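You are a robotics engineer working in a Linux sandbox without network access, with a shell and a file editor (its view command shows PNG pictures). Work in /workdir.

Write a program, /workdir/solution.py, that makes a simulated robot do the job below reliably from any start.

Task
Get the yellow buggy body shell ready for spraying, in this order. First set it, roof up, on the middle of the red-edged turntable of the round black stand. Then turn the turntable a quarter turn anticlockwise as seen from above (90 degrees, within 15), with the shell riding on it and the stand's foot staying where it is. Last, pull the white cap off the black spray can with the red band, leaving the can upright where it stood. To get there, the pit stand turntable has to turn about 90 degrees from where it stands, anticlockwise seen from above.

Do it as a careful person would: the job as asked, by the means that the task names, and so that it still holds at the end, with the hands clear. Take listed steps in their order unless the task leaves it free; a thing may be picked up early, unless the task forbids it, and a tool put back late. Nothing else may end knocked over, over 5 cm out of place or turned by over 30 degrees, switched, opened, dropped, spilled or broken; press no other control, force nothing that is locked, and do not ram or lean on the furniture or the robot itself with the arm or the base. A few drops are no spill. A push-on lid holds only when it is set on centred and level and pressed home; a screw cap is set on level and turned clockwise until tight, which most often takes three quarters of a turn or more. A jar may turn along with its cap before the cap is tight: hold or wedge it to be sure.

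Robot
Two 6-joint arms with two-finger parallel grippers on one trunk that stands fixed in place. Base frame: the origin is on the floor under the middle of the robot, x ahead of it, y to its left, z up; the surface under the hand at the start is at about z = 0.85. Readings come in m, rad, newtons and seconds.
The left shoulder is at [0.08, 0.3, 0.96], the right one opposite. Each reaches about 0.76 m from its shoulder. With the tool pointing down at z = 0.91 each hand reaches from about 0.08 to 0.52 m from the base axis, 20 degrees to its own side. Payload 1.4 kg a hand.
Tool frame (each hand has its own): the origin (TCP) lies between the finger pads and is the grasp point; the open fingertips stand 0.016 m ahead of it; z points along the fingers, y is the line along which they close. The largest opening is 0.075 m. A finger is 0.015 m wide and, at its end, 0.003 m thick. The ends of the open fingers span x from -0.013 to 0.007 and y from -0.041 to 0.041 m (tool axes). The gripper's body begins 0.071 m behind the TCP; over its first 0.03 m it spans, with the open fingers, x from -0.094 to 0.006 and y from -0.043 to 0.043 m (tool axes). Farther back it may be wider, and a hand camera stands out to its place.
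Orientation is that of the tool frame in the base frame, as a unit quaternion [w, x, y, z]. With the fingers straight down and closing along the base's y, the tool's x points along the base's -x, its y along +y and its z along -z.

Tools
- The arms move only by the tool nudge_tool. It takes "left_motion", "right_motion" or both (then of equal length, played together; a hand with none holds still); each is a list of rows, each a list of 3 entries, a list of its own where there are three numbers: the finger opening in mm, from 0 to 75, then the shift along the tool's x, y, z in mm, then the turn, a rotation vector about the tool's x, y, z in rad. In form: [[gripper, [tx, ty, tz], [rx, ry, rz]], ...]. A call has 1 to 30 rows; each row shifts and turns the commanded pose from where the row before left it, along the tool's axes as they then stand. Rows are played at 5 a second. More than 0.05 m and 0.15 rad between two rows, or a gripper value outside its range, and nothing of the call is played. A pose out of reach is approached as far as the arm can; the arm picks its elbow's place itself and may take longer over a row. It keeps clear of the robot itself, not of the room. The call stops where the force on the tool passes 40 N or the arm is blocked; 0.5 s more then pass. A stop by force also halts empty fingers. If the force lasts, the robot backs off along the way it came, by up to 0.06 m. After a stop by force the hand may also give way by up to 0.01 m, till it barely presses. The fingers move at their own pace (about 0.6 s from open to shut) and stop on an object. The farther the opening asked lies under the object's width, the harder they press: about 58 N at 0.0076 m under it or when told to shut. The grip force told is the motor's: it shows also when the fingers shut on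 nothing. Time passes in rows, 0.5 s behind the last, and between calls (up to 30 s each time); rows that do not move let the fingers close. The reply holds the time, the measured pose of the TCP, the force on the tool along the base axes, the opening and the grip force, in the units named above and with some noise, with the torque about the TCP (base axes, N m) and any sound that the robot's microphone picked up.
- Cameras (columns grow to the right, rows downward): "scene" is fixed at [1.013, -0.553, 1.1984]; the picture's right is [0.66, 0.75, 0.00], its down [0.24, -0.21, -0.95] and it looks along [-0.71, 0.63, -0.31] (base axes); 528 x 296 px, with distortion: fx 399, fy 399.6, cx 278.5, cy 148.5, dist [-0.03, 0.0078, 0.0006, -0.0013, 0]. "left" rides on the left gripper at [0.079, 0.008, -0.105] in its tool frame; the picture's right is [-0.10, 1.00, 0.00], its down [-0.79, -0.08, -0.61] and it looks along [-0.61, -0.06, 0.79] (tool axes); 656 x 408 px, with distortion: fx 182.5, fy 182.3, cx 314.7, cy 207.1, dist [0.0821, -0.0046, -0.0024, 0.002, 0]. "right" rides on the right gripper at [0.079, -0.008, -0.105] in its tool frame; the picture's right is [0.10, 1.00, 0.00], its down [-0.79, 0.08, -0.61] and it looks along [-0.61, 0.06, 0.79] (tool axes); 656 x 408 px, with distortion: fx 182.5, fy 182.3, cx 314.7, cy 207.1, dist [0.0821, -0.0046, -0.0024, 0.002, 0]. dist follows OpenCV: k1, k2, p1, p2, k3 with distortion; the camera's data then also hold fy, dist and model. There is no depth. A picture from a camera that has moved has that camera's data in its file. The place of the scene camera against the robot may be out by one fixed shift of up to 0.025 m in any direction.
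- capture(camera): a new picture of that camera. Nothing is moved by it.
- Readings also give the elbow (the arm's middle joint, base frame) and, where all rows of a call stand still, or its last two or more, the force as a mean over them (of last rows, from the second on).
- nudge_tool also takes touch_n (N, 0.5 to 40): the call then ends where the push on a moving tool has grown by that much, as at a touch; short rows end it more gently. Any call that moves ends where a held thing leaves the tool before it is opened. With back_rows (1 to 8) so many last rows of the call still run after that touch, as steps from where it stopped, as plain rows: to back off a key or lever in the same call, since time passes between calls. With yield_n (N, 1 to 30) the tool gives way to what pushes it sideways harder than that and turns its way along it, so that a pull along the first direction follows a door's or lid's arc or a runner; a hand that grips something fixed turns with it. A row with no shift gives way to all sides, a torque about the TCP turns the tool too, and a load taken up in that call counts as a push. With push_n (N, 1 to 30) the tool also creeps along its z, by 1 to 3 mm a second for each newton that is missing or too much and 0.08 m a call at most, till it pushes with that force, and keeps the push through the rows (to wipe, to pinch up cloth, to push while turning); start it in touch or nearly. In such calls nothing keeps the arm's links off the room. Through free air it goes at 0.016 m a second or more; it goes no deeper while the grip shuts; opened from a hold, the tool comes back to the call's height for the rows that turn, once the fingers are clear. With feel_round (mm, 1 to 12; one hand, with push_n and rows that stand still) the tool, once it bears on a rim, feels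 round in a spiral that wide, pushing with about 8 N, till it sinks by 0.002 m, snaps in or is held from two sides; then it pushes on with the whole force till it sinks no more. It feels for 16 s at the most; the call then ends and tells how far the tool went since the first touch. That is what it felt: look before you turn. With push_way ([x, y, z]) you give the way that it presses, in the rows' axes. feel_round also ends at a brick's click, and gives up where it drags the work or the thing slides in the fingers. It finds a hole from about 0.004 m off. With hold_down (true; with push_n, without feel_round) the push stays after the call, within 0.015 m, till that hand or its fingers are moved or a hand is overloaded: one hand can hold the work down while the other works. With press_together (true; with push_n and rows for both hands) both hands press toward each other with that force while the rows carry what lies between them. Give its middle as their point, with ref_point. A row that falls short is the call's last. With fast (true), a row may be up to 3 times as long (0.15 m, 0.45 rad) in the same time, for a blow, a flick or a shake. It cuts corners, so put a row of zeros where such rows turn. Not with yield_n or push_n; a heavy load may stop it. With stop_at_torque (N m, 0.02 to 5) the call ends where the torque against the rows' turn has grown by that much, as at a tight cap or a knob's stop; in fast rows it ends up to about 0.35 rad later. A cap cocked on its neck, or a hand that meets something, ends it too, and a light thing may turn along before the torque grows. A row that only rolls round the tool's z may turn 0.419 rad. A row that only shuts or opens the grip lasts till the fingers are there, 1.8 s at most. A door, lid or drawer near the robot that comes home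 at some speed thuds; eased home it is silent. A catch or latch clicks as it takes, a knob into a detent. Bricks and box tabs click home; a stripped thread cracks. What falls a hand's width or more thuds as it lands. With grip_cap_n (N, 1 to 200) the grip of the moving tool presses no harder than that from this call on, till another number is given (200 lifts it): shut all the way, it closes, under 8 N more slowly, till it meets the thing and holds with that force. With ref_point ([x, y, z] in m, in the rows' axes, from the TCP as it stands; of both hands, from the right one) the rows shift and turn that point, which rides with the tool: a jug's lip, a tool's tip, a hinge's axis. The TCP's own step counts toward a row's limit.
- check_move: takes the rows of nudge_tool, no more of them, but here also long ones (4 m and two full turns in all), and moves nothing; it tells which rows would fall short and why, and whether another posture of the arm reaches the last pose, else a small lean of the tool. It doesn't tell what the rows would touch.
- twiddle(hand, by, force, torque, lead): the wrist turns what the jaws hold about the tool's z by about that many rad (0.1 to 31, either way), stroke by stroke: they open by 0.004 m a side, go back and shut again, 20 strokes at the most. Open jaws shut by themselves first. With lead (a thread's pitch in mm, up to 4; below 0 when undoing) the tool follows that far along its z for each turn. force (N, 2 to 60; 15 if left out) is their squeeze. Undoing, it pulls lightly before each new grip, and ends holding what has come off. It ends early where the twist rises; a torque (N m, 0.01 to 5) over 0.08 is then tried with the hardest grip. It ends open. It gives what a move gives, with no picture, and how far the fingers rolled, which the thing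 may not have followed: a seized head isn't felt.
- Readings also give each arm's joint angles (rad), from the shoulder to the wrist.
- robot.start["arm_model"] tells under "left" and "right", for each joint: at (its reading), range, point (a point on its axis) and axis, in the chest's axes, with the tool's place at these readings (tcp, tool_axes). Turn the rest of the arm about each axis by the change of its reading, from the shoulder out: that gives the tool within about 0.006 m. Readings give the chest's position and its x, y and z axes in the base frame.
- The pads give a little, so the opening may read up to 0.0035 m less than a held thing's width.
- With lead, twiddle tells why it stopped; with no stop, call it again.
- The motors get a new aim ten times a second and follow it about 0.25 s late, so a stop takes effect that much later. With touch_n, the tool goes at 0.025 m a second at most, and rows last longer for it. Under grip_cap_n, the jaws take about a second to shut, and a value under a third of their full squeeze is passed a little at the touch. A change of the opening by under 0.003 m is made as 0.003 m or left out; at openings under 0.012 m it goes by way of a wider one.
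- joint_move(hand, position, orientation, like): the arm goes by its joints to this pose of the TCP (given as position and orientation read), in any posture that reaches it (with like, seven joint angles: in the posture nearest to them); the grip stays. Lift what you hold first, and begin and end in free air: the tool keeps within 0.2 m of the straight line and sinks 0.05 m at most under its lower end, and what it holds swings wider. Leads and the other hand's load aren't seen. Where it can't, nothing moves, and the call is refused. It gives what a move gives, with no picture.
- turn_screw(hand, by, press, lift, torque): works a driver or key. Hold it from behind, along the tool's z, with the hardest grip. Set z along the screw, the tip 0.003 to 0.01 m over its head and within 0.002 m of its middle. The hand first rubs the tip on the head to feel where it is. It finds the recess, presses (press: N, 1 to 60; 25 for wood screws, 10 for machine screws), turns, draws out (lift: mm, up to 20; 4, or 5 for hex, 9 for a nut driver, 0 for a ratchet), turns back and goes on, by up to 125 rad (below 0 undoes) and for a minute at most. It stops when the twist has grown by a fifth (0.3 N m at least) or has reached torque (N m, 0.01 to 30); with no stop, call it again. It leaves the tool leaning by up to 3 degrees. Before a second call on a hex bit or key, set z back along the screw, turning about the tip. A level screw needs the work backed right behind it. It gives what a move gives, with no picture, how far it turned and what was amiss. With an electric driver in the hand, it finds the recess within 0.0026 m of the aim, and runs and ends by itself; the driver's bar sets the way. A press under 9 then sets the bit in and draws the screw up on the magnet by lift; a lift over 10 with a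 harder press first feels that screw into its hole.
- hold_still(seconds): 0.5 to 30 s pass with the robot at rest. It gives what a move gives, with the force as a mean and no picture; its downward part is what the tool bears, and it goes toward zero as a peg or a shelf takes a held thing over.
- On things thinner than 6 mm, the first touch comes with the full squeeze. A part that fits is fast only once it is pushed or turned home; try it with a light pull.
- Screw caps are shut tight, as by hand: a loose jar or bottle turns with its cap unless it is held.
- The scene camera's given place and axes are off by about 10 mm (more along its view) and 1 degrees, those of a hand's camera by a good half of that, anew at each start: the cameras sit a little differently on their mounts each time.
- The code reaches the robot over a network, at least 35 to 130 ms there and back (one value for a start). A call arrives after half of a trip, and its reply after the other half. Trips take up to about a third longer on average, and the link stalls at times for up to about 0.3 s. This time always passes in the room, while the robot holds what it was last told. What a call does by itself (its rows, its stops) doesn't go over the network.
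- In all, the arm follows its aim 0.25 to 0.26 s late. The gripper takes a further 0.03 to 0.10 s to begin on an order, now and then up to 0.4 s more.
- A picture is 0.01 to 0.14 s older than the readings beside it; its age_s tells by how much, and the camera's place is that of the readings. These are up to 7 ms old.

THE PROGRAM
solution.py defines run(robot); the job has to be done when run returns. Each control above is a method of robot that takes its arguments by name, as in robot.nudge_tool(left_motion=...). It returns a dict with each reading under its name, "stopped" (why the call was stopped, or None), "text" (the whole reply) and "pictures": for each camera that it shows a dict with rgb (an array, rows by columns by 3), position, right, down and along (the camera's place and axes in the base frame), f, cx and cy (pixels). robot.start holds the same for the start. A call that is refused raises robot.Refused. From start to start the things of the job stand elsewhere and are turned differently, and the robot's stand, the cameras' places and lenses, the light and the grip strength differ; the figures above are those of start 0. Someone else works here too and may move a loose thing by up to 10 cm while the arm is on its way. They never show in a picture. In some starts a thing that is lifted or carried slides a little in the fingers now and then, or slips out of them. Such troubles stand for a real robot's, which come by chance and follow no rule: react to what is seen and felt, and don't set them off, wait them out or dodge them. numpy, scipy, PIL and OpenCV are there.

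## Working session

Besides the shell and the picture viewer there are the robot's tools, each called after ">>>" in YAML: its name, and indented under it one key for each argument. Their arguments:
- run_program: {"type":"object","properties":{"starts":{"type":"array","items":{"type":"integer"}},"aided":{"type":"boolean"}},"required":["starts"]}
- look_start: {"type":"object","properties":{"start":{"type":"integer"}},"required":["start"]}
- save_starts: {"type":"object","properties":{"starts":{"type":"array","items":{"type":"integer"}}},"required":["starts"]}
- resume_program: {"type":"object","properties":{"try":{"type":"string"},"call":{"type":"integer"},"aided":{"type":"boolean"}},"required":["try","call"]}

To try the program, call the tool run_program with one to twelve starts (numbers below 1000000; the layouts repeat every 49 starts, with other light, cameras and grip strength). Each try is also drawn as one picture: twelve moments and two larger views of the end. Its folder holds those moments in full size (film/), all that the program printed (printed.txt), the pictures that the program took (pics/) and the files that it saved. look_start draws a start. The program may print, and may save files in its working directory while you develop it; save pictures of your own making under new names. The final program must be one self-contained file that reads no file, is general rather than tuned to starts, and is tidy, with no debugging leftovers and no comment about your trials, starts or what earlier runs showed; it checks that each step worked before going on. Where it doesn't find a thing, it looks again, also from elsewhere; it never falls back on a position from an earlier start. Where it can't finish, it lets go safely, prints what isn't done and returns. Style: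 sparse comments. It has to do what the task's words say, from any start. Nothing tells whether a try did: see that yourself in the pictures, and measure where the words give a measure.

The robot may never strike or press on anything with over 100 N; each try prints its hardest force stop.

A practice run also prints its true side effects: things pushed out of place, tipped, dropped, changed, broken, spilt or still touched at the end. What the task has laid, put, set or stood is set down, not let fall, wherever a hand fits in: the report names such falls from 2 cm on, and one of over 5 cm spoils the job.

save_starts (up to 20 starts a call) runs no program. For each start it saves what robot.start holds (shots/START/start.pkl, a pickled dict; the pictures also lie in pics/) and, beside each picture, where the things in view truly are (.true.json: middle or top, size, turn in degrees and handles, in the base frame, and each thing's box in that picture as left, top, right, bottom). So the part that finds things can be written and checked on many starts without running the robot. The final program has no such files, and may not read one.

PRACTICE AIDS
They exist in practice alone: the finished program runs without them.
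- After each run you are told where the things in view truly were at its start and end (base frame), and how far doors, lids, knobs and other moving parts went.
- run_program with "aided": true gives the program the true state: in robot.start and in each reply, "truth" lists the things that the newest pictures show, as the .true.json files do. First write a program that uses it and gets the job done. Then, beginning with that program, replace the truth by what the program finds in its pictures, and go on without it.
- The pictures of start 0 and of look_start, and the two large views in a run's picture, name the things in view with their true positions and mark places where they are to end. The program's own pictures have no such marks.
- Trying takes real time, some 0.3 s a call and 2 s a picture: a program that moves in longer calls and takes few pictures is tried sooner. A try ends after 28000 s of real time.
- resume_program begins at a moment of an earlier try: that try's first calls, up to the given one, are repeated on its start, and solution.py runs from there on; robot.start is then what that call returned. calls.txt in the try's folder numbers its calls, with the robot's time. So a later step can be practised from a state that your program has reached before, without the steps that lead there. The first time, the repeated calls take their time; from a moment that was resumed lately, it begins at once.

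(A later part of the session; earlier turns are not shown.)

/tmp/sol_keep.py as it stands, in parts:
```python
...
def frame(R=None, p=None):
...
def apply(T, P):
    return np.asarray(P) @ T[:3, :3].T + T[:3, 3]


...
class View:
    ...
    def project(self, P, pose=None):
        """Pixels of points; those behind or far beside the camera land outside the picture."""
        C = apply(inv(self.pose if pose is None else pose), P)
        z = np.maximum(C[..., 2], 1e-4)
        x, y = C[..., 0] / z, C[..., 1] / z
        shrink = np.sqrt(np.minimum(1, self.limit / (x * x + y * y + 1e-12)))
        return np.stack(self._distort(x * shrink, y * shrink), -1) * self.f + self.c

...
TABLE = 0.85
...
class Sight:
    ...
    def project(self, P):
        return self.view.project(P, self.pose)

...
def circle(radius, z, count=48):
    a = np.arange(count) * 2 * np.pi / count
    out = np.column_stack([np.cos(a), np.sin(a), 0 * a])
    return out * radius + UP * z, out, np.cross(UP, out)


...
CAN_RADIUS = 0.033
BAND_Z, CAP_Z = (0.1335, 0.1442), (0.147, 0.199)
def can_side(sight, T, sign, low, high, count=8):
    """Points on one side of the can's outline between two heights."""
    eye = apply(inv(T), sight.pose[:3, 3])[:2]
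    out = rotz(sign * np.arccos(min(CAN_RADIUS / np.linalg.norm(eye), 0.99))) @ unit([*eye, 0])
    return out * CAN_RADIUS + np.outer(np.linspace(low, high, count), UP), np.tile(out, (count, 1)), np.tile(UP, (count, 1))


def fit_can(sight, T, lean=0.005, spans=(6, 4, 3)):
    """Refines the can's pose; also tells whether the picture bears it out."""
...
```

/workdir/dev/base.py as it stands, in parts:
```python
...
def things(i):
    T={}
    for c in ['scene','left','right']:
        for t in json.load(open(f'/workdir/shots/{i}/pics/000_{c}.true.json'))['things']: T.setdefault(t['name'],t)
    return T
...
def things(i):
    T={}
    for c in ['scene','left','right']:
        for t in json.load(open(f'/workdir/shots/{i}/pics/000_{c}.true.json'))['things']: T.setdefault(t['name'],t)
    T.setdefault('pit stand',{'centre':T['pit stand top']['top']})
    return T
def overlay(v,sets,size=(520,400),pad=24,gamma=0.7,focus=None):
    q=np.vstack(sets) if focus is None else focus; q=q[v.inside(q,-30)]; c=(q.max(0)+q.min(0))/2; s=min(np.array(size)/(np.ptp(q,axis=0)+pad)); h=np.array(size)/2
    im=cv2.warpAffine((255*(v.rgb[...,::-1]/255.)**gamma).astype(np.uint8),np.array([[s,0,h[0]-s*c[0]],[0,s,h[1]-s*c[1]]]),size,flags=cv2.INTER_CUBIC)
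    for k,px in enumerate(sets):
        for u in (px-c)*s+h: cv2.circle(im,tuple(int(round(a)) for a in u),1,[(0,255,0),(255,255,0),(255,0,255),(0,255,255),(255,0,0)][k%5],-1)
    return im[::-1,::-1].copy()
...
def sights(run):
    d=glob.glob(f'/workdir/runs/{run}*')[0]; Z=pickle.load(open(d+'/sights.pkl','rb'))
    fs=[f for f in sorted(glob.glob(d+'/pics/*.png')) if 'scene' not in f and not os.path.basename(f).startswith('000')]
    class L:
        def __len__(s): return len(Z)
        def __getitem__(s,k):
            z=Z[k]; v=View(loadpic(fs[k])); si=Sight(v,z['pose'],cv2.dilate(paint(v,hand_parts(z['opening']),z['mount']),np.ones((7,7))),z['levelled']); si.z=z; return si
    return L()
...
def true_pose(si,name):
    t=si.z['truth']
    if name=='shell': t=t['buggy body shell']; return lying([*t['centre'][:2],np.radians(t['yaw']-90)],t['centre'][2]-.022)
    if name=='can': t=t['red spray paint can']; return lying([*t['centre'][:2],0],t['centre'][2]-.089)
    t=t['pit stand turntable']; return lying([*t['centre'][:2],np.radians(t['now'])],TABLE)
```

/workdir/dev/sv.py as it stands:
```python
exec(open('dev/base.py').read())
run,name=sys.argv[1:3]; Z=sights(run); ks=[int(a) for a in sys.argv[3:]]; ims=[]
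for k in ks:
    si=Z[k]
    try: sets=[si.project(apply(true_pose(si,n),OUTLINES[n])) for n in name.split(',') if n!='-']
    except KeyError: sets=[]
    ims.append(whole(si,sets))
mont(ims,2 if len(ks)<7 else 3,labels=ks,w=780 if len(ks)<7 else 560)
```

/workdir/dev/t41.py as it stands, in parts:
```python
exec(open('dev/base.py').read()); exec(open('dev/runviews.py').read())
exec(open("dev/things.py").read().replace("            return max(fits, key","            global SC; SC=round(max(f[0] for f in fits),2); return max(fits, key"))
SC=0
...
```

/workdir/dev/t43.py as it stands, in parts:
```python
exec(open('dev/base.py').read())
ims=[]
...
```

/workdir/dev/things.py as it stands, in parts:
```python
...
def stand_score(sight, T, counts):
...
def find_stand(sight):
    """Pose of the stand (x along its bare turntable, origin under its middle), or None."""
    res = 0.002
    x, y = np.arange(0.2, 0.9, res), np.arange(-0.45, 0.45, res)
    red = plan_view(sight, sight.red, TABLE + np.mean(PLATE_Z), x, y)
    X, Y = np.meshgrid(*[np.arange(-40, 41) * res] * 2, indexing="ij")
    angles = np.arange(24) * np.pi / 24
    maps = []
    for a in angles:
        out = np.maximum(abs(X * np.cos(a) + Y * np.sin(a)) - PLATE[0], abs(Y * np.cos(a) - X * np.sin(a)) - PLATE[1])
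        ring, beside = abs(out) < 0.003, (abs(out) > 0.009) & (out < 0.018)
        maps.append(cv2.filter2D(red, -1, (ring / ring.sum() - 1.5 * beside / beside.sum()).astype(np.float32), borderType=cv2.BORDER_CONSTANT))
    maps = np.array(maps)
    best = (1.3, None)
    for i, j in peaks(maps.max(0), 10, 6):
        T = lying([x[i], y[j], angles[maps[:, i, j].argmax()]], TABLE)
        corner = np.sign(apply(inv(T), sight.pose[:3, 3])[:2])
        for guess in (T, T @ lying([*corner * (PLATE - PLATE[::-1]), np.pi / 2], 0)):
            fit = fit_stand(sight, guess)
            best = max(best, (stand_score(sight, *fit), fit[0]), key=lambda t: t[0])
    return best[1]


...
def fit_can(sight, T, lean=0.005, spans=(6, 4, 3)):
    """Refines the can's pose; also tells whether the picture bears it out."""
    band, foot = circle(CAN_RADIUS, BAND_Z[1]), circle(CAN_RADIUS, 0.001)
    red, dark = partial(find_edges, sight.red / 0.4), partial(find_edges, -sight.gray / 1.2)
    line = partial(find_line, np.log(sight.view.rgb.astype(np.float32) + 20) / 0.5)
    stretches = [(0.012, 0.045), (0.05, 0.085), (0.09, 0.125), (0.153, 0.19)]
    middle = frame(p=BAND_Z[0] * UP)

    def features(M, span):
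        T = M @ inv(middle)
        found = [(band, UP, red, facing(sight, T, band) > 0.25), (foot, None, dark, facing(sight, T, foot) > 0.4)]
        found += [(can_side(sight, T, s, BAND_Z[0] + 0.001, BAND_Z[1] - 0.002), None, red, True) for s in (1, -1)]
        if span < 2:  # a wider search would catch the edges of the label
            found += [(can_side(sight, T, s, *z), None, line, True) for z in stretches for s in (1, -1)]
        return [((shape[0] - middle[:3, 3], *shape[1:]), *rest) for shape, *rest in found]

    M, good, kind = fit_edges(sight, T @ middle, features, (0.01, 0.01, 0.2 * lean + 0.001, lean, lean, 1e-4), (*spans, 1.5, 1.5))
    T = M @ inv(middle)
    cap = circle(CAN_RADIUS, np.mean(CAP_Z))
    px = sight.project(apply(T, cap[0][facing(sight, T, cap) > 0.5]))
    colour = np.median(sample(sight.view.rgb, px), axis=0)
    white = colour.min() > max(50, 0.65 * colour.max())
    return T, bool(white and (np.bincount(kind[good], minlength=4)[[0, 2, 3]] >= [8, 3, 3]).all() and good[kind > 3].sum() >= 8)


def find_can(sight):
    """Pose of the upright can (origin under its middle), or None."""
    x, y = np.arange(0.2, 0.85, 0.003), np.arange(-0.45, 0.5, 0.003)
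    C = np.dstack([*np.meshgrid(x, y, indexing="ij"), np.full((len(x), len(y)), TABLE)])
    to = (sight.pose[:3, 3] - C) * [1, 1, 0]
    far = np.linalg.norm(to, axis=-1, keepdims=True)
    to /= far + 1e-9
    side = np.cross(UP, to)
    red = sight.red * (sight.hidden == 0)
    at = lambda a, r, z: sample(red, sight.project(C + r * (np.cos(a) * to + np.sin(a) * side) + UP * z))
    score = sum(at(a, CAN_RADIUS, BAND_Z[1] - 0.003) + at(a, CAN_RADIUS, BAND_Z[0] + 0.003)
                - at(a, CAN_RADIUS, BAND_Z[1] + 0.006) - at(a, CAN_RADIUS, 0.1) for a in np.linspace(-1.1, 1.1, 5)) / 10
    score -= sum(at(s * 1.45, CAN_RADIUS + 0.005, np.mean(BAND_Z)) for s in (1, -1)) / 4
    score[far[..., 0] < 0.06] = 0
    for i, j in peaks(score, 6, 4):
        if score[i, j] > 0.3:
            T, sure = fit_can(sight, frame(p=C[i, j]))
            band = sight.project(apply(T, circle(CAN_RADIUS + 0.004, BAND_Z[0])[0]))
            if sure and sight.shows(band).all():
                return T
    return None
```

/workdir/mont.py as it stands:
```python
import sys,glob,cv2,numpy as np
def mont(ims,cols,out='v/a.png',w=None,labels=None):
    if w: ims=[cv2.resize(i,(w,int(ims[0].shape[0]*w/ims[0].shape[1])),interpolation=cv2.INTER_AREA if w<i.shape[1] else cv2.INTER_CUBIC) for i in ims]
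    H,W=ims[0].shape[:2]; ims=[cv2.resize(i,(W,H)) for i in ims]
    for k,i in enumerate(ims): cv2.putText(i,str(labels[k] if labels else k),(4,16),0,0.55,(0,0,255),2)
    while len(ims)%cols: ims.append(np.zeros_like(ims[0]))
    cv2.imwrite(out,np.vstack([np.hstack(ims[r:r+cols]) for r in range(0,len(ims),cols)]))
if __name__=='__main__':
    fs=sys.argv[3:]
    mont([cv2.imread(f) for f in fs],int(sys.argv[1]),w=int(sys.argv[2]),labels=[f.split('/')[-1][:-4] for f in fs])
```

>>> run_program:
  starts: [4,6,23]
  aided: true

```text
start 4: the program ran to its end; ended at 172 s after 117 calls; force stops 0; side effects: none; picture: runs/020_start4/film.png
truly, at the start (base frame, m): buggy body shell middle [0.627, -0.279, 0.872], turned -90.0 degrees; pit stand top top [0.57, -0.05, 0.902], turned -90.0 degrees; pit stand turntable middle [0.57, -0.05, 0.897], turned to -0.0 degrees (shut 0.0, open 360.0); red spray paint can middle [0.511, 0.163, 0.939], turned -139.0 degrees; lid middle [0.511, 0.163, 1.023], turned -139.0 degrees; pit stand middle [0.57, -0.05, 0.871], turned -90.0 degrees; kitchen scale tare button middle [0.704, 0.185, 0.869], slid to -0.0 (shut 0.0, open 0.002); ribbed front wheel middle [0.738, -0.352, 0.877], turned -3.0 degrees; steering knuckle middle [0.738, -0.358, 0.877], turned to -0.0 degrees (shut -25.0, open 25.0); front suspension arm middle [0.736, -0.386, 0.875], turned to -0.1 degrees (shut -2.0, open 11.0); tie rod middle [0.752, -0.381, 0.877], slid to -0.0 (shut -0.007, open 0.007); front suspension arm middle [0.738, -0.463, 0.875], turned to -0.1 degrees (shut -2.0, open 11.0); steering knuckle middle [0.74, -0.49, 0.877], turned to -0.0 degrees (shut -25.0, open 25.0); tie rod middle [0.755, -0.468,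 0.877], slid to -0.0 (shut -0.007, open 0.007); ribbed front wheel middle [0.74, -0.5, 0.877], turned 0.0 degrees; kitchen scale middle [0.79, 0.24, 0.859], turned -90.0 degrees
truly, at the end (base frame, m): buggy body shell middle [0.575, -0.051, 0.924], turned 55.0 degrees; pit stand top top [0.57, -0.05, 0.902], turned 5.0 degrees; pit stand turntable middle [0.57, -0.05, 0.897], turned to 94.5 degrees (shut 0.0, open 360.0); red spray paint can middle [0.511, 0.163, 0.939], turned -140.0 degrees; lid middle [0.447, 0.094, 0.876], turned -180.0 degrees
truly, parts that move: pit stand turntable turns from 0 (shut) to 360 (open) degrees: -0 at the start, -0 to 94.5 on the way, 94.5 at the end; kitchen scale tare button slides from 0 (shut) to 2 (open) mm: -0 at the start, -0 to -0 on the way, -0 at the end; steering knuckle turns from -25 (shut) to 25 (open) degrees: -0 at the start, -0 to -0 on the way, -0 at the end; front suspension arm turns from -2 (shut) to 11 (open) degrees: -0.1 at the start, -0.1 to -0.1 on the way, -0.1 at the end; tie rod slides from -7 (shut) to 7 (open) mm: -0 at the start, -0 to -0 on the way, -0 at the end; front suspension arm turns from -2 (shut) to 11 (open) degrees: -0.1 at the start, -0.1 to -0.1 on the way, -0.1 at the end; steering knuckle turns from -25 (shut) to 25 (open) degrees: -0 at the start, -0 to -0 on the way, -0 at the end; servo tester switch slides from 0 (shut) to 8 (open) mm: 0 at the start, 0 to 0 on the way, 0 at the end

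start 6: the program ran to its end; ended at 232 s after 150 calls; force stops 0; side effects: none; picture: runs/020_start6/film.png
truly, at the start (base frame, m): buggy body shell middle [0.503, -0.426, 0.872], turned 125.0 degrees; pit stand top top [0.57, -0.1, 0.902], turned -90.0 degrees; pit stand turntable middle [0.57, -0.1, 0.897], turned to -0.0 degrees (shut 0.0, open 360.0); red spray paint can middle [0.426, 0.104, 0.939], turned 176.0 degrees; lid middle [0.426, 0.104, 1.023], turned 176.0 degrees; kitchen scale tare button middle [0.704, 0.135, 0.869], slid to -0.0 (shut 0.0, open 0.002); kitchen scale middle [0.79, 0.19, 0.859], turned -90.0 degrees; pliers middle [0.688, -0.042, 0.858], turned -84.0 degrees; pit stand middle [0.57, -0.1, 0.871], turned -90.0 degrees
truly, at the end (base frame, m): buggy body shell middle [0.565, -0.086, 0.924], turned -131.0 degrees; pit stand top top [0.572, -0.091, 0.902], turned -2.0 degrees; pit stand turntable middle [0.572, -0.091, 0.897], turned to 91.2 degrees (shut 0.0, open 360.0); red spray paint can middle [0.426, 0.104, 0.939], turned 177.0 degrees; lid middle [0.488, -0.208, 0.876], turned 109.0 degrees; pit stand middle [0.572, -0.091, 0.871], turned -93.0 degrees
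truly, parts that move: pit stand turntable turns from 0 (shut) to 360 (open) degrees: -0 at the start, -1.6 to 103.4 on the way, 91.2 at the end; kitchen scale tare button slides from 0 (shut) to 2 (open) mm: -0 at the start, -0 to -0 on the way, -0 at the end; front suspension arm turns from -2 (shut) to 11 (open) degrees: -0.1 at the start, -0.1 to -0.1 on the way, -0.1 at the end; servo tester switch slides from 0 (shut) to 8 (open) mm: 0 at the start, 0 to 0 on the way, 0 at the end; servo tester knob turns from -70 (shut) to 70 (open) degrees: -0 at the start, -0 to -0 on the way, -0 at the end; steering bellcrank turns from -25 (shut) to 25 (open) degrees: -0 at the start, -0 to -0 on the way, -0 at the end; front suspension arm turns from -2 (shut) to 11 (open) degrees: -0.1 at the start, -0.1 to -0.1 on the way, -0.1 at the end; steering bellcrank turns from -25 (shut) to 25 (open) degrees: -0 at the start, -0 to -0 on the way, -0 at the end

start 23: the program ran to its end; ended at 187 s after 128 calls; force stops 0; side effects: none; picture: runs/020_start23/film.png
truly, at the start (base frame, m): buggy body shell middle [0.606, -0.337, 0.872], turned 26.0 degrees; pit stand top top [0.57, -0.1, 0.902], turned -90.0 degrees; pit stand turntable middle [0.57, -0.1, 0.897], turned to -0.0 degrees (shut 0.0, open 360.0); red spray paint can middle [0.449, 0.116, 0.939], turned 100.0 degrees; lid middle [0.449, 0.116, 1.023], turned 100.0 degrees; pit stand middle [0.57, -0.1, 0.871], turned -90.0 degrees; kitchen scale tare button middle [0.704, 0.135, 0.869], slid to -0.0 (shut 0.0, open 0.002); ribbed front wheel middle [0.738, -0.402, 0.877], turned -3.0 degrees; front suspension arm middle [0.736, -0.436, 0.875], turned to -0.1 degrees (shut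 -2.0, open 11.0); tie rod middle [0.752, -0.431, 0.877], slid to -0.0 (shut -0.007, open 0.007); servo tester switch middle [0.772, -0.211, 0.868], slid to 0.0 (shut 0.0, open 0.008); pliers middle [0.688, -0.042, 0.858], turned -84.0 degrees; servo tester knob middle [0.789, -0.215, 0.872], turned to -0.0 degrees (shut -70.0, open 70.0); front suspension arm middle [0.738, -0.513, 0.875], turned to -0.1 degrees (shut -2.0, open 11.0); servo tester middle [0.79, -0.215, 0.86], turned -90.0 degrees; kitchen scale middle [0.79, 0.19, 0.859], turned -90.0 degrees
truly, at the end (base frame, m): buggy body shell middle [0.567, -0.096, 0.924], turned -127.0 degrees; pit stand top top [0.57, -0.1, 0.902], turned 6.0 degrees; pit stand turntable middle [0.57, -0.1, 0.897], turned to 96.4 degrees (shut 0.0, open 360.0); red spray paint can middle [0.449, 0.116, 0.939], turned 100.0 degrees; lid middle [0.479, -0.223, 0.876], turned 42.0 degrees; pit stand middle [0.57, -0.1, 0.871], turned -90.0 degrees
truly, parts that move: pit stand turntable turns from 0 (shut) to 360 (open) degrees: -0 at the start, -0 to 96.4 on the way, 96.4 at the end; kitchen scale tare button slides from 0 (shut) to 2 (open) mm: -0 at the start, -0 to -0 on the way, -0 at the end; front suspension arm turns from -2 (shut) to 11 (open) degrees: -0.1 at the start, -0.1 to -0.1 on the way, -0.1 at the end; tie rod slides from -7 (shut) to 7 (open) mm: -0 at the start, -0 to -0 on the way, -0 at the end; servo tester switch slides from 0 (shut) to 8 (open) mm: 0 at the start, 0 to 0 on the way, 0 at the end; servo tester knob turns from -70 (shut) to 70 (open) degrees: -0 at the start, -0 to -0 on the way, -0 at the end; front suspension arm turns from -2 (shut) to 11 (open) degrees: -0.1 at the start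, -0.1 to -0.1 on the way, -0.1 at the end; steering knuckle turns from -25 (shut) to 25 (open) degrees: -0 at the start, -0 to -0 on the way, -0 at the end
```

```bash
cd /workdir; cut -c1-190 runs/020_start6/log.txt; grep -h -E "OFFSET|above|down[12]|held|hover stand|pregrasp" runs/020_start4/log.txt runs/020_start23/log.txt | cut -c1-170
```

```text
===== the bench is not surveyed 0.0
#0 look left lev True err [ 0.2 -2.1  2.5] [0.  0.  2.8]
  spot can [0.4332 0.1046 0.849 ] 0.0 | err [7.2 0.6] 0.0 tilt 0
#1 look right lev True err [-2.9  2.4  1.3] [ 0.   0.  -5.4]
  spot can [0.4276 0.1108 0.8494] -0.0 | err [1.6 6.8] -0.0 tilt 0
  spot stand MISS
  spot shell [ 0.5029 -0.4223  0.85  ] 36.3 | err [-0.1  3.7] 1.3 tilt 0
#2 look right lev True err [-3.   2.6  1.3] [ 0.   0.  -6.3]
  spot stand MISS
#3 look left lev True err [ 0.4 -2.2  2.5] [0.  0.  2.2]
  spot stand MISS
#4 look right lev True err [-1.9  2.4  1.3] [ 0.  0. -8.]
  spot stand [ 0.5715 -0.1022  0.85  ] 4.6 | err [ 1.5 -2.2] 4.6 tilt 0
#5 look right lev True err [-4.2  0.2  0.7] [  0.    0.  -12.5]
  spot can [0.4234 0.1156 0.8502] -0.0 | err [-2.6 11.6] -0.0 tilt 0
===== the shell is not set on the turntable 34.4
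#6 look right lev True err [-2.8  1.3  0.8] [ 0.   0.  -9.9]
  spot stand [ 0.5701 -0.0971  0.85  ] -179.0 | err [0.1 2.9] -179.0 tilt 0
#7 look right lev True err [-1.1  3.   1.1] [ 0.   0.  -7.3]
  spot shell [ 0.504  -0.4304  0.85  ] 35.6 | err [ 1.  -4.4] 0.6 tilt 0
plan right 10 [46. 51.] None
#8 look right lev True err [-0.4  1.4  1.3] [ 0.   0.  -7.3]
  spot shell [ 0.5002 -0.4367  0.85  ] 35.8 | err [ -2.8 -10.7] 0.8 tilt 0
pregrasp share 0.55 shift [-6.7 -2.9  0. ]
pinched right t 57.9 p [ 0.4954 -0.4415  0.8919] lead [-0.3  0.6 -3.7] F [1.  0.  2.7] op 0.0426 
#9 look right lev False err [-0.4  1.4  1.3] [ 0.   0.  -7.3]
  held pinched op 0.0426 share 0.37 [-0.3  1.3 -2.5] [ 0.1 -0.6 -0.4] | true [1.9 3.3 1. ] tilt 0 yaw -0.5
#10 look right lev True err [0.2 1.7 1.2] [ 0.   0.  -8.4]
  held lifted op 0.0426 share 0.37 [-0.5  1.6 -2.3] [ 0.5 -0.7 -0.6] | true [1.8 3.4 2. ] tilt 1 yaw -0.4
#11 look right lev True err [-2.9  1.9  1.1] [  0.    0.  -10.7]
  held hover op 0.0426 share 0.07 [-0.1  1.6 -1.8] [-0.2 -0.2 -0.2] | true [-4.3 -3.7  1.5] tilt 3 yaw -1.3
  hover stand [-2.8  0.3 -0.1] [[6, 10], [3, 5]]
  spot stand [ 0.5673 -0.0968  0.8499] -177.9 | err [-2.7  3.2] -177.9 tilt 0
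above [-0.2  0.1  7.7]
down1 [1.1 0.2 0.2]
down2 [ 2.1  1.6 -0.4]
#12 look right lev True err [-2.6  1.4  1.1] [ 0.   0.  -8.7]
  spot shell [ 0.5751 -0.0896  0.902 ] 51.1 | err [-0.9  3.4] 1.1 tilt 0
  spot stand [ 0.57   -0.0948  0.8501] 177.8 | err [-0.   5.2] 179.4 tilt 0
counts [[5, 7], [6, 9]] dyaw -3.2
OFFSET [-7.3  0.7]
TRUE OFFSET [-9.2  0.1] rel 52 tilt 0
===== the turntable is not turned 75.0
REST 90.0
push right [ 52. -23. -23. -23.  -8.   7.  22.  37.  37.  37.]
#13 look right lev True err [-4.1  1.8  1.6] [ 0.   0.  -7.7]
  push err [-1.4  1.3 -3.3] F [ 1.4  3.1 -0.4]
  push err [ 0.5 -1.3 -0.4] F [ 4.   4.1 -0.8]
  push err [-0.4 -0.7  0.3] F [-0.3  0.3  0.3]
  push err [0.2 1.1 0.6] F [ 2.8  2.5 -0.6]
  push err [-0.2 -1.3 -0.9] F [3.  0.7 0.5]
  push err [ 0.1 -0.8  1.9] F [-8. -2.  1.]
  push err [0.8 0.2 1.1] F [-4.   0.7  1.4]
#14 look right lev True err [-2.8  1.4  0.4] [  0.   0. -12.]
  spot shell [ 0.562  -0.0915  0.902 ] 148.0 | err [-1.   2.5] 0.0 tilt 0
  spot stand [ 0.5684 -0.0955  0.8498] -84.8 | err [-1.6  4.5] 177.2 tilt 0
counts [[2, 5], [16, 18]] dyaw -2.8
REST -6.9
push right [52. 67. 67. 67. 67.]
#15 look right lev True err [-1.4  1.5  0.9] [ 0.   0.  -8.7]
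  push err [-1.2 -5.5 -4.7] F [-4.6 -2.5 -0.3]
  push err [-1.4  3.6 -2.7] F [ 7.3 -3.   0.3]
#16 look right lev True err [-2.6  1.2  0.5] [  0.    0.  -10.3]
  spot shell [ 0.5662 -0.0821  0.902 ] 138.2 | err [1.2 3.9] -0.8 tilt 0
  spot stand [ 0.5712 -0.0866  0.8501] -88.6 | err [-0.8  4.4] -179.8 tilt 0
counts [[6, 12], [12, 18]] dyaw 3.3
REST 2.9
===== the cap is not off the can 139.9
#17 look right lev True err [-3.4  0.2  0.2] [  0.    0.  -13.1]
  spot can [0.4232 0.1144 0.8496] -0.0 | err [-2.8 10.4] -0.0 tilt 0
#18 look left lev True err [ 0.1 -0.5  1.1] [ 0.   0.  -3.1]
  spot can MISS
#19 look left lev False err [ 0.1 -0.5  1.1] [ 0.   0.  -3.1]
  spot can MISS
#20 look left lev True err [-0.7 -0.8  1.9] [0.  0.  4.1]
  spot can MISS
#21 look left lev True err [ 0.4 -2.2  2.3] [0.  0.  3.2]
  spot can [0.4352 0.1066 0.848 ] -0.0 | err [9.2 2.6] -0.0 tilt 0
#22 look left lev True err [ 0.2 -0.4  1.2] [ 0.   0.  -2.9]
  spot can [0.4318 0.0962 0.8481] 0.0 | err [ 5.8 -7.8] 0.0 tilt 0
holds [-51.  79.  57.]
#23 look right lev False err [-3.4  0.2  0.2] [  0.    0.  -13.1]
  spot can [0.4232 0.1083 0.85  ] 0.0 | err [-2.8  4.3] 0.0 tilt 0
track True [ 0.1 -6.1] lean [-0.2 -0.2]
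#24 look right lev False err [-3.4  0.2  0.2] [  0.    0.  -13.1]
  spot can [0.4234 0.1085 0.85  ] 0.0 | err [-2.6  4.5] 0.0 tilt 0
track True [0.2 0.2] lean [-0.3 -0.1]
#25 look left lev False err [ 0.2 -0.4  1.2] [-8.6 18.2 -2.9]
  spot can [0.4275 0.1157 0.85  ] 0.0 | err [ 1.5 11.7] 0.0 tilt 0
track True [4.3 1.3] lean [-0.6 -0. ]
#26 look left lev False err [ 0.2 -0.4  1.2] [-8.6 18.2 -2.9]
  spot can [0.428  0.1154 0.85  ] 0.0 | err [ 2.  11.4] 0.0 tilt 0
track True [ 0.6 -0.4] lean [-0.8 -0.3]
took left t 184.5 p [0.4261 0.1171 0.9611] lead [ 1.6 -0.8 -0.5] F [-2.2  2.8  1.5] op 0.0648 
took right t 192.4 p [0.4213 0.1099 1.0304] lead [3.7 3.  0.1] F [-3.1 -3.5  0. ] op 0.0644 
press left t 197.6 p [0.4209 0.1175 0.9561] lead [-40.9  10.1 -87.8] F [-1.5  1.2 11. ] op 0.0648 
pull 5 0 True right t 199.6 p [0.4281 0.1169 1.0552] lead [-1.1  2.2 16.8] F [ 0.9  1.3 -1.7] op 0.0644 
  truth [([0.426, 0.104, 0.939], 0), ([0.433, 0.113, 1.046], 4)]
cap up right t 205.0 p [0.4131 0.0462 1.1178] lead [-4.3 -2.5  5.7] F [2.9 2.7 2.2] op 0.0644 
#27 look right lev True err [-2.7  2.2  1.1] [  0.    0.  -10.7]
  truth [([0.426, 0.104, 0.939], 0), ([0.489, -0.205, 0.919], 6)]
  truth [([0.426, 0.104, 0.939], 0), ([0.491, -0.209, 0.88], 3)]
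cap down right t 216.3 p [ 0.4888 -0.2055  0.8837] lead [-4.4 -0.7 -8.7] F [-0.1  0.3  2.9] op 0.0648 
  truth [([0.427, 0.104, 0.939], 0), ([0.489, -0.208, 0.877], 3)]
  truth [([0.427, 0.104, 0.939], 0), ([0.488, -0.208, 0.876], 0)]
  truth [([0.426, 0.104, 0.939], 0), ([0.488, -0.208, 0.876], 0)]
pregrasp share 0.72 shift [-2.3 -0.4  1.1]
  held pinched op 0.0428 share 0.76 [-11.9   0.2  -3.1] [ 1.5 -0.7 -0.6] | true [ 1.3 -1.5  1. ] tilt 0 yaw -1.2
  held lifted op 0.0428 share 0.83 [-13.5  -0.5  -3.4] [ 0.1  0.4 -0.3] | true [ 1.4 -2.3  0.8] tilt 1 yaw -1.1
  held hover op 0.0428 share 0.67 [-13.4  -1.1  -2.4] [-0.8  0.7  0.2] | true [-1.4  2.2  2.8] tilt 3 yaw -1.2
  hover stand [-2.3  1.2 -0. ] [[14, 21], [0, 0]]
above [-0.4  0.4  3.5]
down1 [ 0.8  0.4 -1.6]
down2 [ 0.8  0.4 -1.6]
OFFSET [-2.1 -2.9]
TRUE OFFSET [-4.5 -2.4] rel 51 tilt 0
pregrasp share 0.67 shift [-11.4  -2.    0.4]
  held pinched op 0.04 share 0.3 [ 2.8  0.7 -1.5] [-0.2  0.2 -0. ] | true [-1.2 -2.2  1. ] tilt 0 yaw -0.3
  held lifted op 0.0392 share 0.4 [ 6.1  1.3 -3. ] [-0.2  0.4  0.4] | true [-1.6 -1.5  0.4] tilt 0 yaw -0.6
  held hover op 0.0392 share 0.17 [ 3.6 -1.1  3.5] [-0.5  1.   0.2] | true [-6.9 -0.7  1.9] tilt 1 yaw -1.3
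  hover stand [ 0.2 -0.4  0. ] [[18, 34], [0, 0]]
above [-0.8 -0.5  4.7]
down1 [0.8 0.6 1. ]
down2 [ 2.6  0.1 -1.3]
OFFSET [-2.9  1.1]
TRUE OFFSET [-4.9  1.1] rel 48 tilt 0
```

View /workdir/runs/020_start6/film.png

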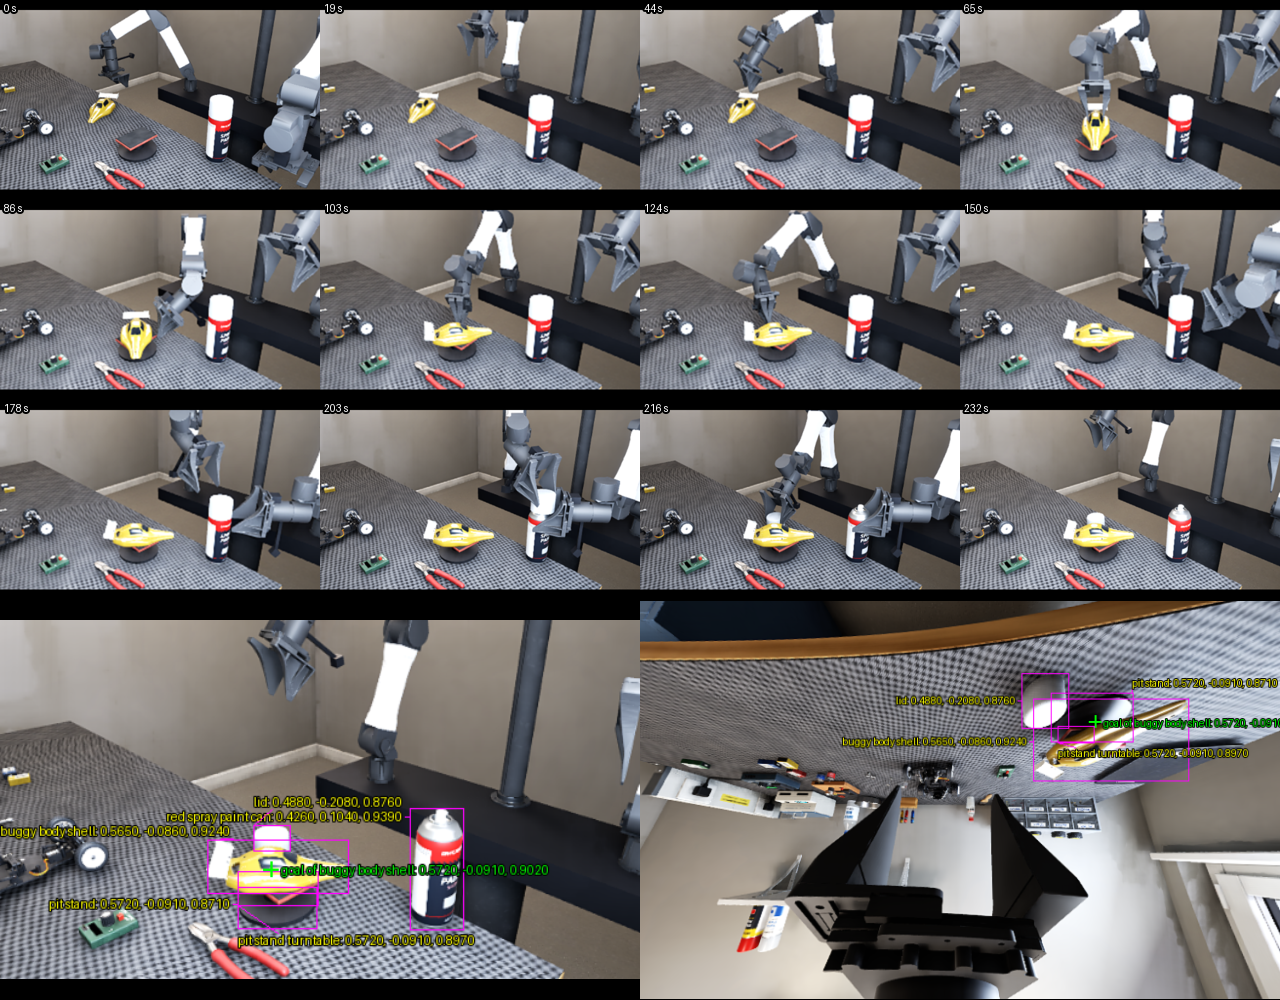

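```bash
cd /workdir; python3 dev/sv.py 020_start6 - 1 3 18 19 20 11
```

```text
(no output)
```

View /workdir/v/a.png

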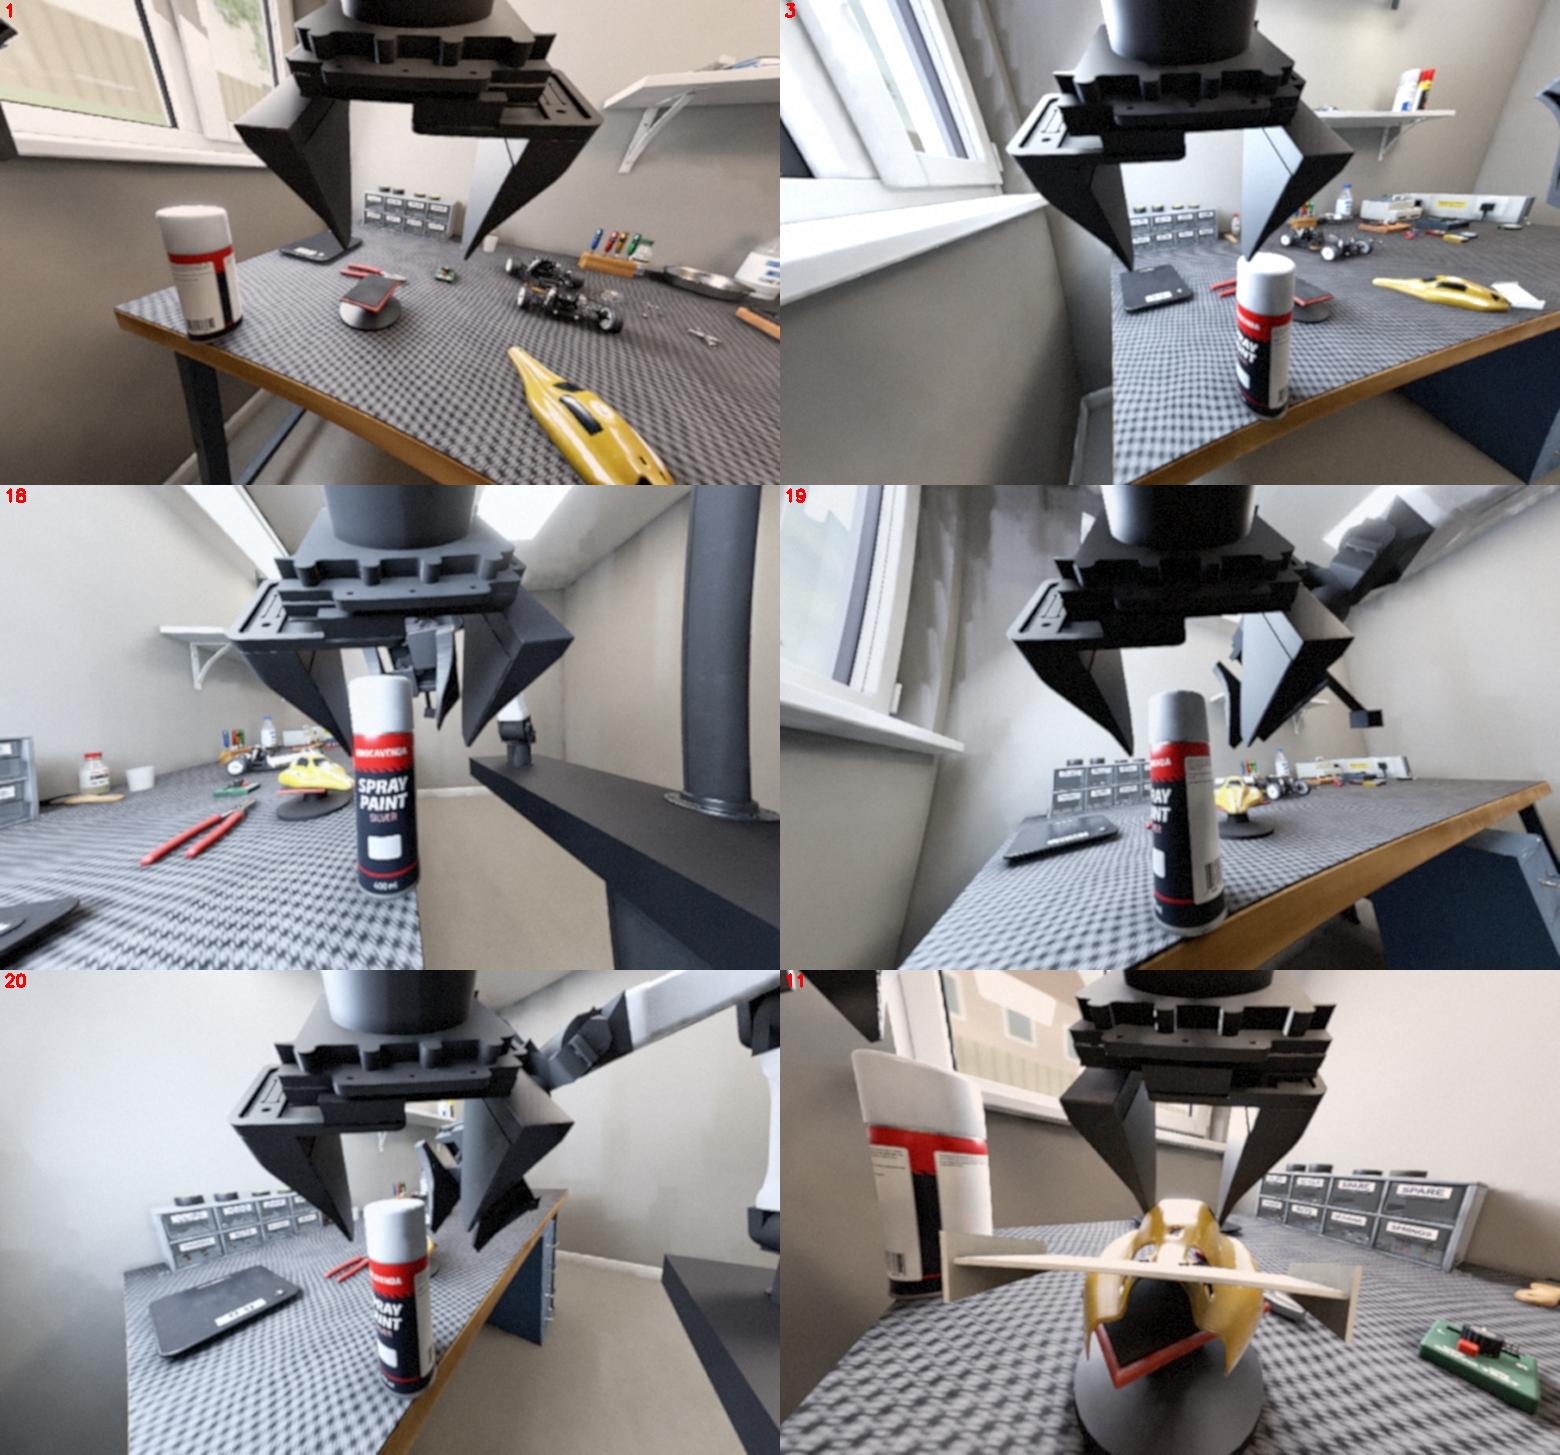

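```bash
cd /workdir; cat > dev/t44.py <<'E'
exec(open('dev/base.py').read())
src=open('dev/things.py').read().replace("    return T, bool(white","    print('   ',T[:3,3].round(3),colour,np.bincount(kind[good],minlength=12),np.bincount(kind,minlength=12)[:4])\n    return T, bool(white").replace("        if score[i, j] > 0.3:","        print('  peak',C[i,j],round(score[i,j],2))\n        if score[i, j] > 0.3:").replace("            best = max(best, (stand_score(sight, *fit), fit[0])","            print(fit[0][:2,3].round(3),round(stand_score(sight,*fit),2),fit[1].tolist());best = max(best, (stand_score(sight, *fit), fit[0])")
exec(src)
for run,k in [('020_start6',18),('020_start6',19),('020_start6',20),('017',0)]:
    si=sights(run)[k]; print(run,k,true_pose(si,'can')[:2,3]); find_can(si)
si=sights('020_start6')[1]; find_stand(si)
E
python3 dev/t44.py | awk 'BEGIN{n=0} /^0(20|17)/{n=0} {n++; if(n<8 || /^\[/) print}' | cut -c1-150 | head -40
```

```text
020_start6 18 [0.426 0.104]
  peak [0.434 0.108 0.85 ] 0.74
    [0.433 0.11  0.849] [228.5 241.  250. ] [14  0  8  0  8  0  8  0  8  0  8  0] [14 16  8  0]
  peak [0.431 0.12  0.85 ] 0.71
    [0.434 0.12  0.85 ] [217.  232.5 245.5] [13  0  8  0  8  0  8  0  8  0  8  0] [13 16  8  0]
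  peak [0.437 0.153 0.85 ] 0.66
    [0.436 0.153 0.851] [209. 225. 243.] [11  0  8  0  8  0  8  0  8  0  8  0] [11 15  8  2]
020_start6 19 [0.426 0.104]
  peak [0.506 0.051 0.85 ] 0.61
    [0.507 0.047 0.85 ] [48. 48. 49.] [19  0  8  1  8  0  8  8  8  0  8  0] [19 17  8  8]
  peak [0.518 0.045 0.85 ] 0.56
    [0.516 0.041 0.851] [47. 47. 48.] [19  0  8  0  0  0  8  8  8  0  8  0] [19 17  8  8]
  peak [0.491 0.06  0.85 ] 0.55
    [0.493 0.059 0.848] [46. 47. 51.] [19  0  8  5  0  0  8  8  8  0  8  0] [19 17  8  8]
020_start6 20 [0.426 0.104]
  peak [0.434 0.099 0.85 ] 0.81
    [0.433 0.101 0.85 ] [166.5 181.  203.5] [18 13  6  0  0  0  0  0  0  0  8  8] [18 16  8  8]
  peak [0.491 0.15  0.85 ] 0.47
    [0.492 0.148 0.85 ] [137. 145. 162.] [9 0 4 0 0 0 0 0 0 0 0 0] [18 16  8  8]
  peak [0.419 0.096 0.85 ] 0.45
    [0.432 0.101 0.85 ] [165.5 179.5 202.5] [18 13  6  0  0  0  0  0  0  0  8  8] [18 16  8  8]
017 0 [0.511 0.163]
  peak [0.518 0.162 0.85 ] 0.92
    [0.517 0.162 0.85 ] [120.5 126.  127.5] [18 15  2  6  0  0  0  0  0  8  0  8] [18 16  8  8]
  peak [0.509 0.144 0.85 ] 0.57
    [0.514 0.139 0.851] [119. 127. 131.] [10  3  4  0  0  0  0  0  0  0  0  0] [19 17  8  8]
  peak [0.497 0.105 0.85 ] 0.56
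    [0.504 0.108 0.85 ] [128. 132. 145.] [8 0 0 0 0 8 0 8 0 8 0 0] [19 16  8  8]
[ 0.567 -0.096] 1.17 [[23, 36], [14, 20]]
[ 0.556 -0.078] 0.0 [[21, 36], [2, 20]]
[ 0.555 -0.078] 0.25 [[20, 36], [2, 20]]
[ 0.567 -0.097] 1.13 [[21, 36], [15, 20]]
[ 0.566 -0.175] -0.4 [[1, 28], [1, 19]]
[ 0.546 -0.157] -0.37 [[3, 36], [2, 20]]
[0.55  0.212] -0.2 [[1, 18], [1, 20]]
[0.527 0.211] -1.27 [[2, 18], [0, 21]]
[ 0.568 -0.098] 1.24 [[22, 36], [14, 20]]
[ 0.565 -0.083] 0.17 [[12, 36], [5, 20]]
[0.458 0.248] -0.38 [[1, 18], [2, 21]]
[0.483 0.255] -2.25 [[1, 18], [1, 21]]
```

```bash
cd /workdir; cat > dev/t45.py <<'E'
exec(open('dev/base.py').read()); import copy
ims=[]
for run,k,c in [('020_start6',20,(.434,.099)),('017',0,(.518,.162)),('020_start6',22,(.432,.096))]:
    si=sights(run)[k]; F,s=fit_can(si,frame(p=[*c,TABLE]))
    px=si.project(np.vstack([apply(F,can_side(si,F,s,0.09,0.199,24)[0]) for s in (1,-1)]+[apply(F,circle(CAN_RADIUS,BAND_Z[1])[0])]))
    ims.append(overlay(si.view,[px],size=(500,520),pad=20,gamma=0.8))
    v=copy.copy(si.view); v.rgb=np.dstack([si.red*255]*3).astype(np.uint8); ims.append(overlay(v,[px],size=(500,520),pad=20,gamma=1))
mont(ims[::2]+ims[1::2],3,w=500)
E
python3 dev/t45.py
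```

```text
(no output)
```

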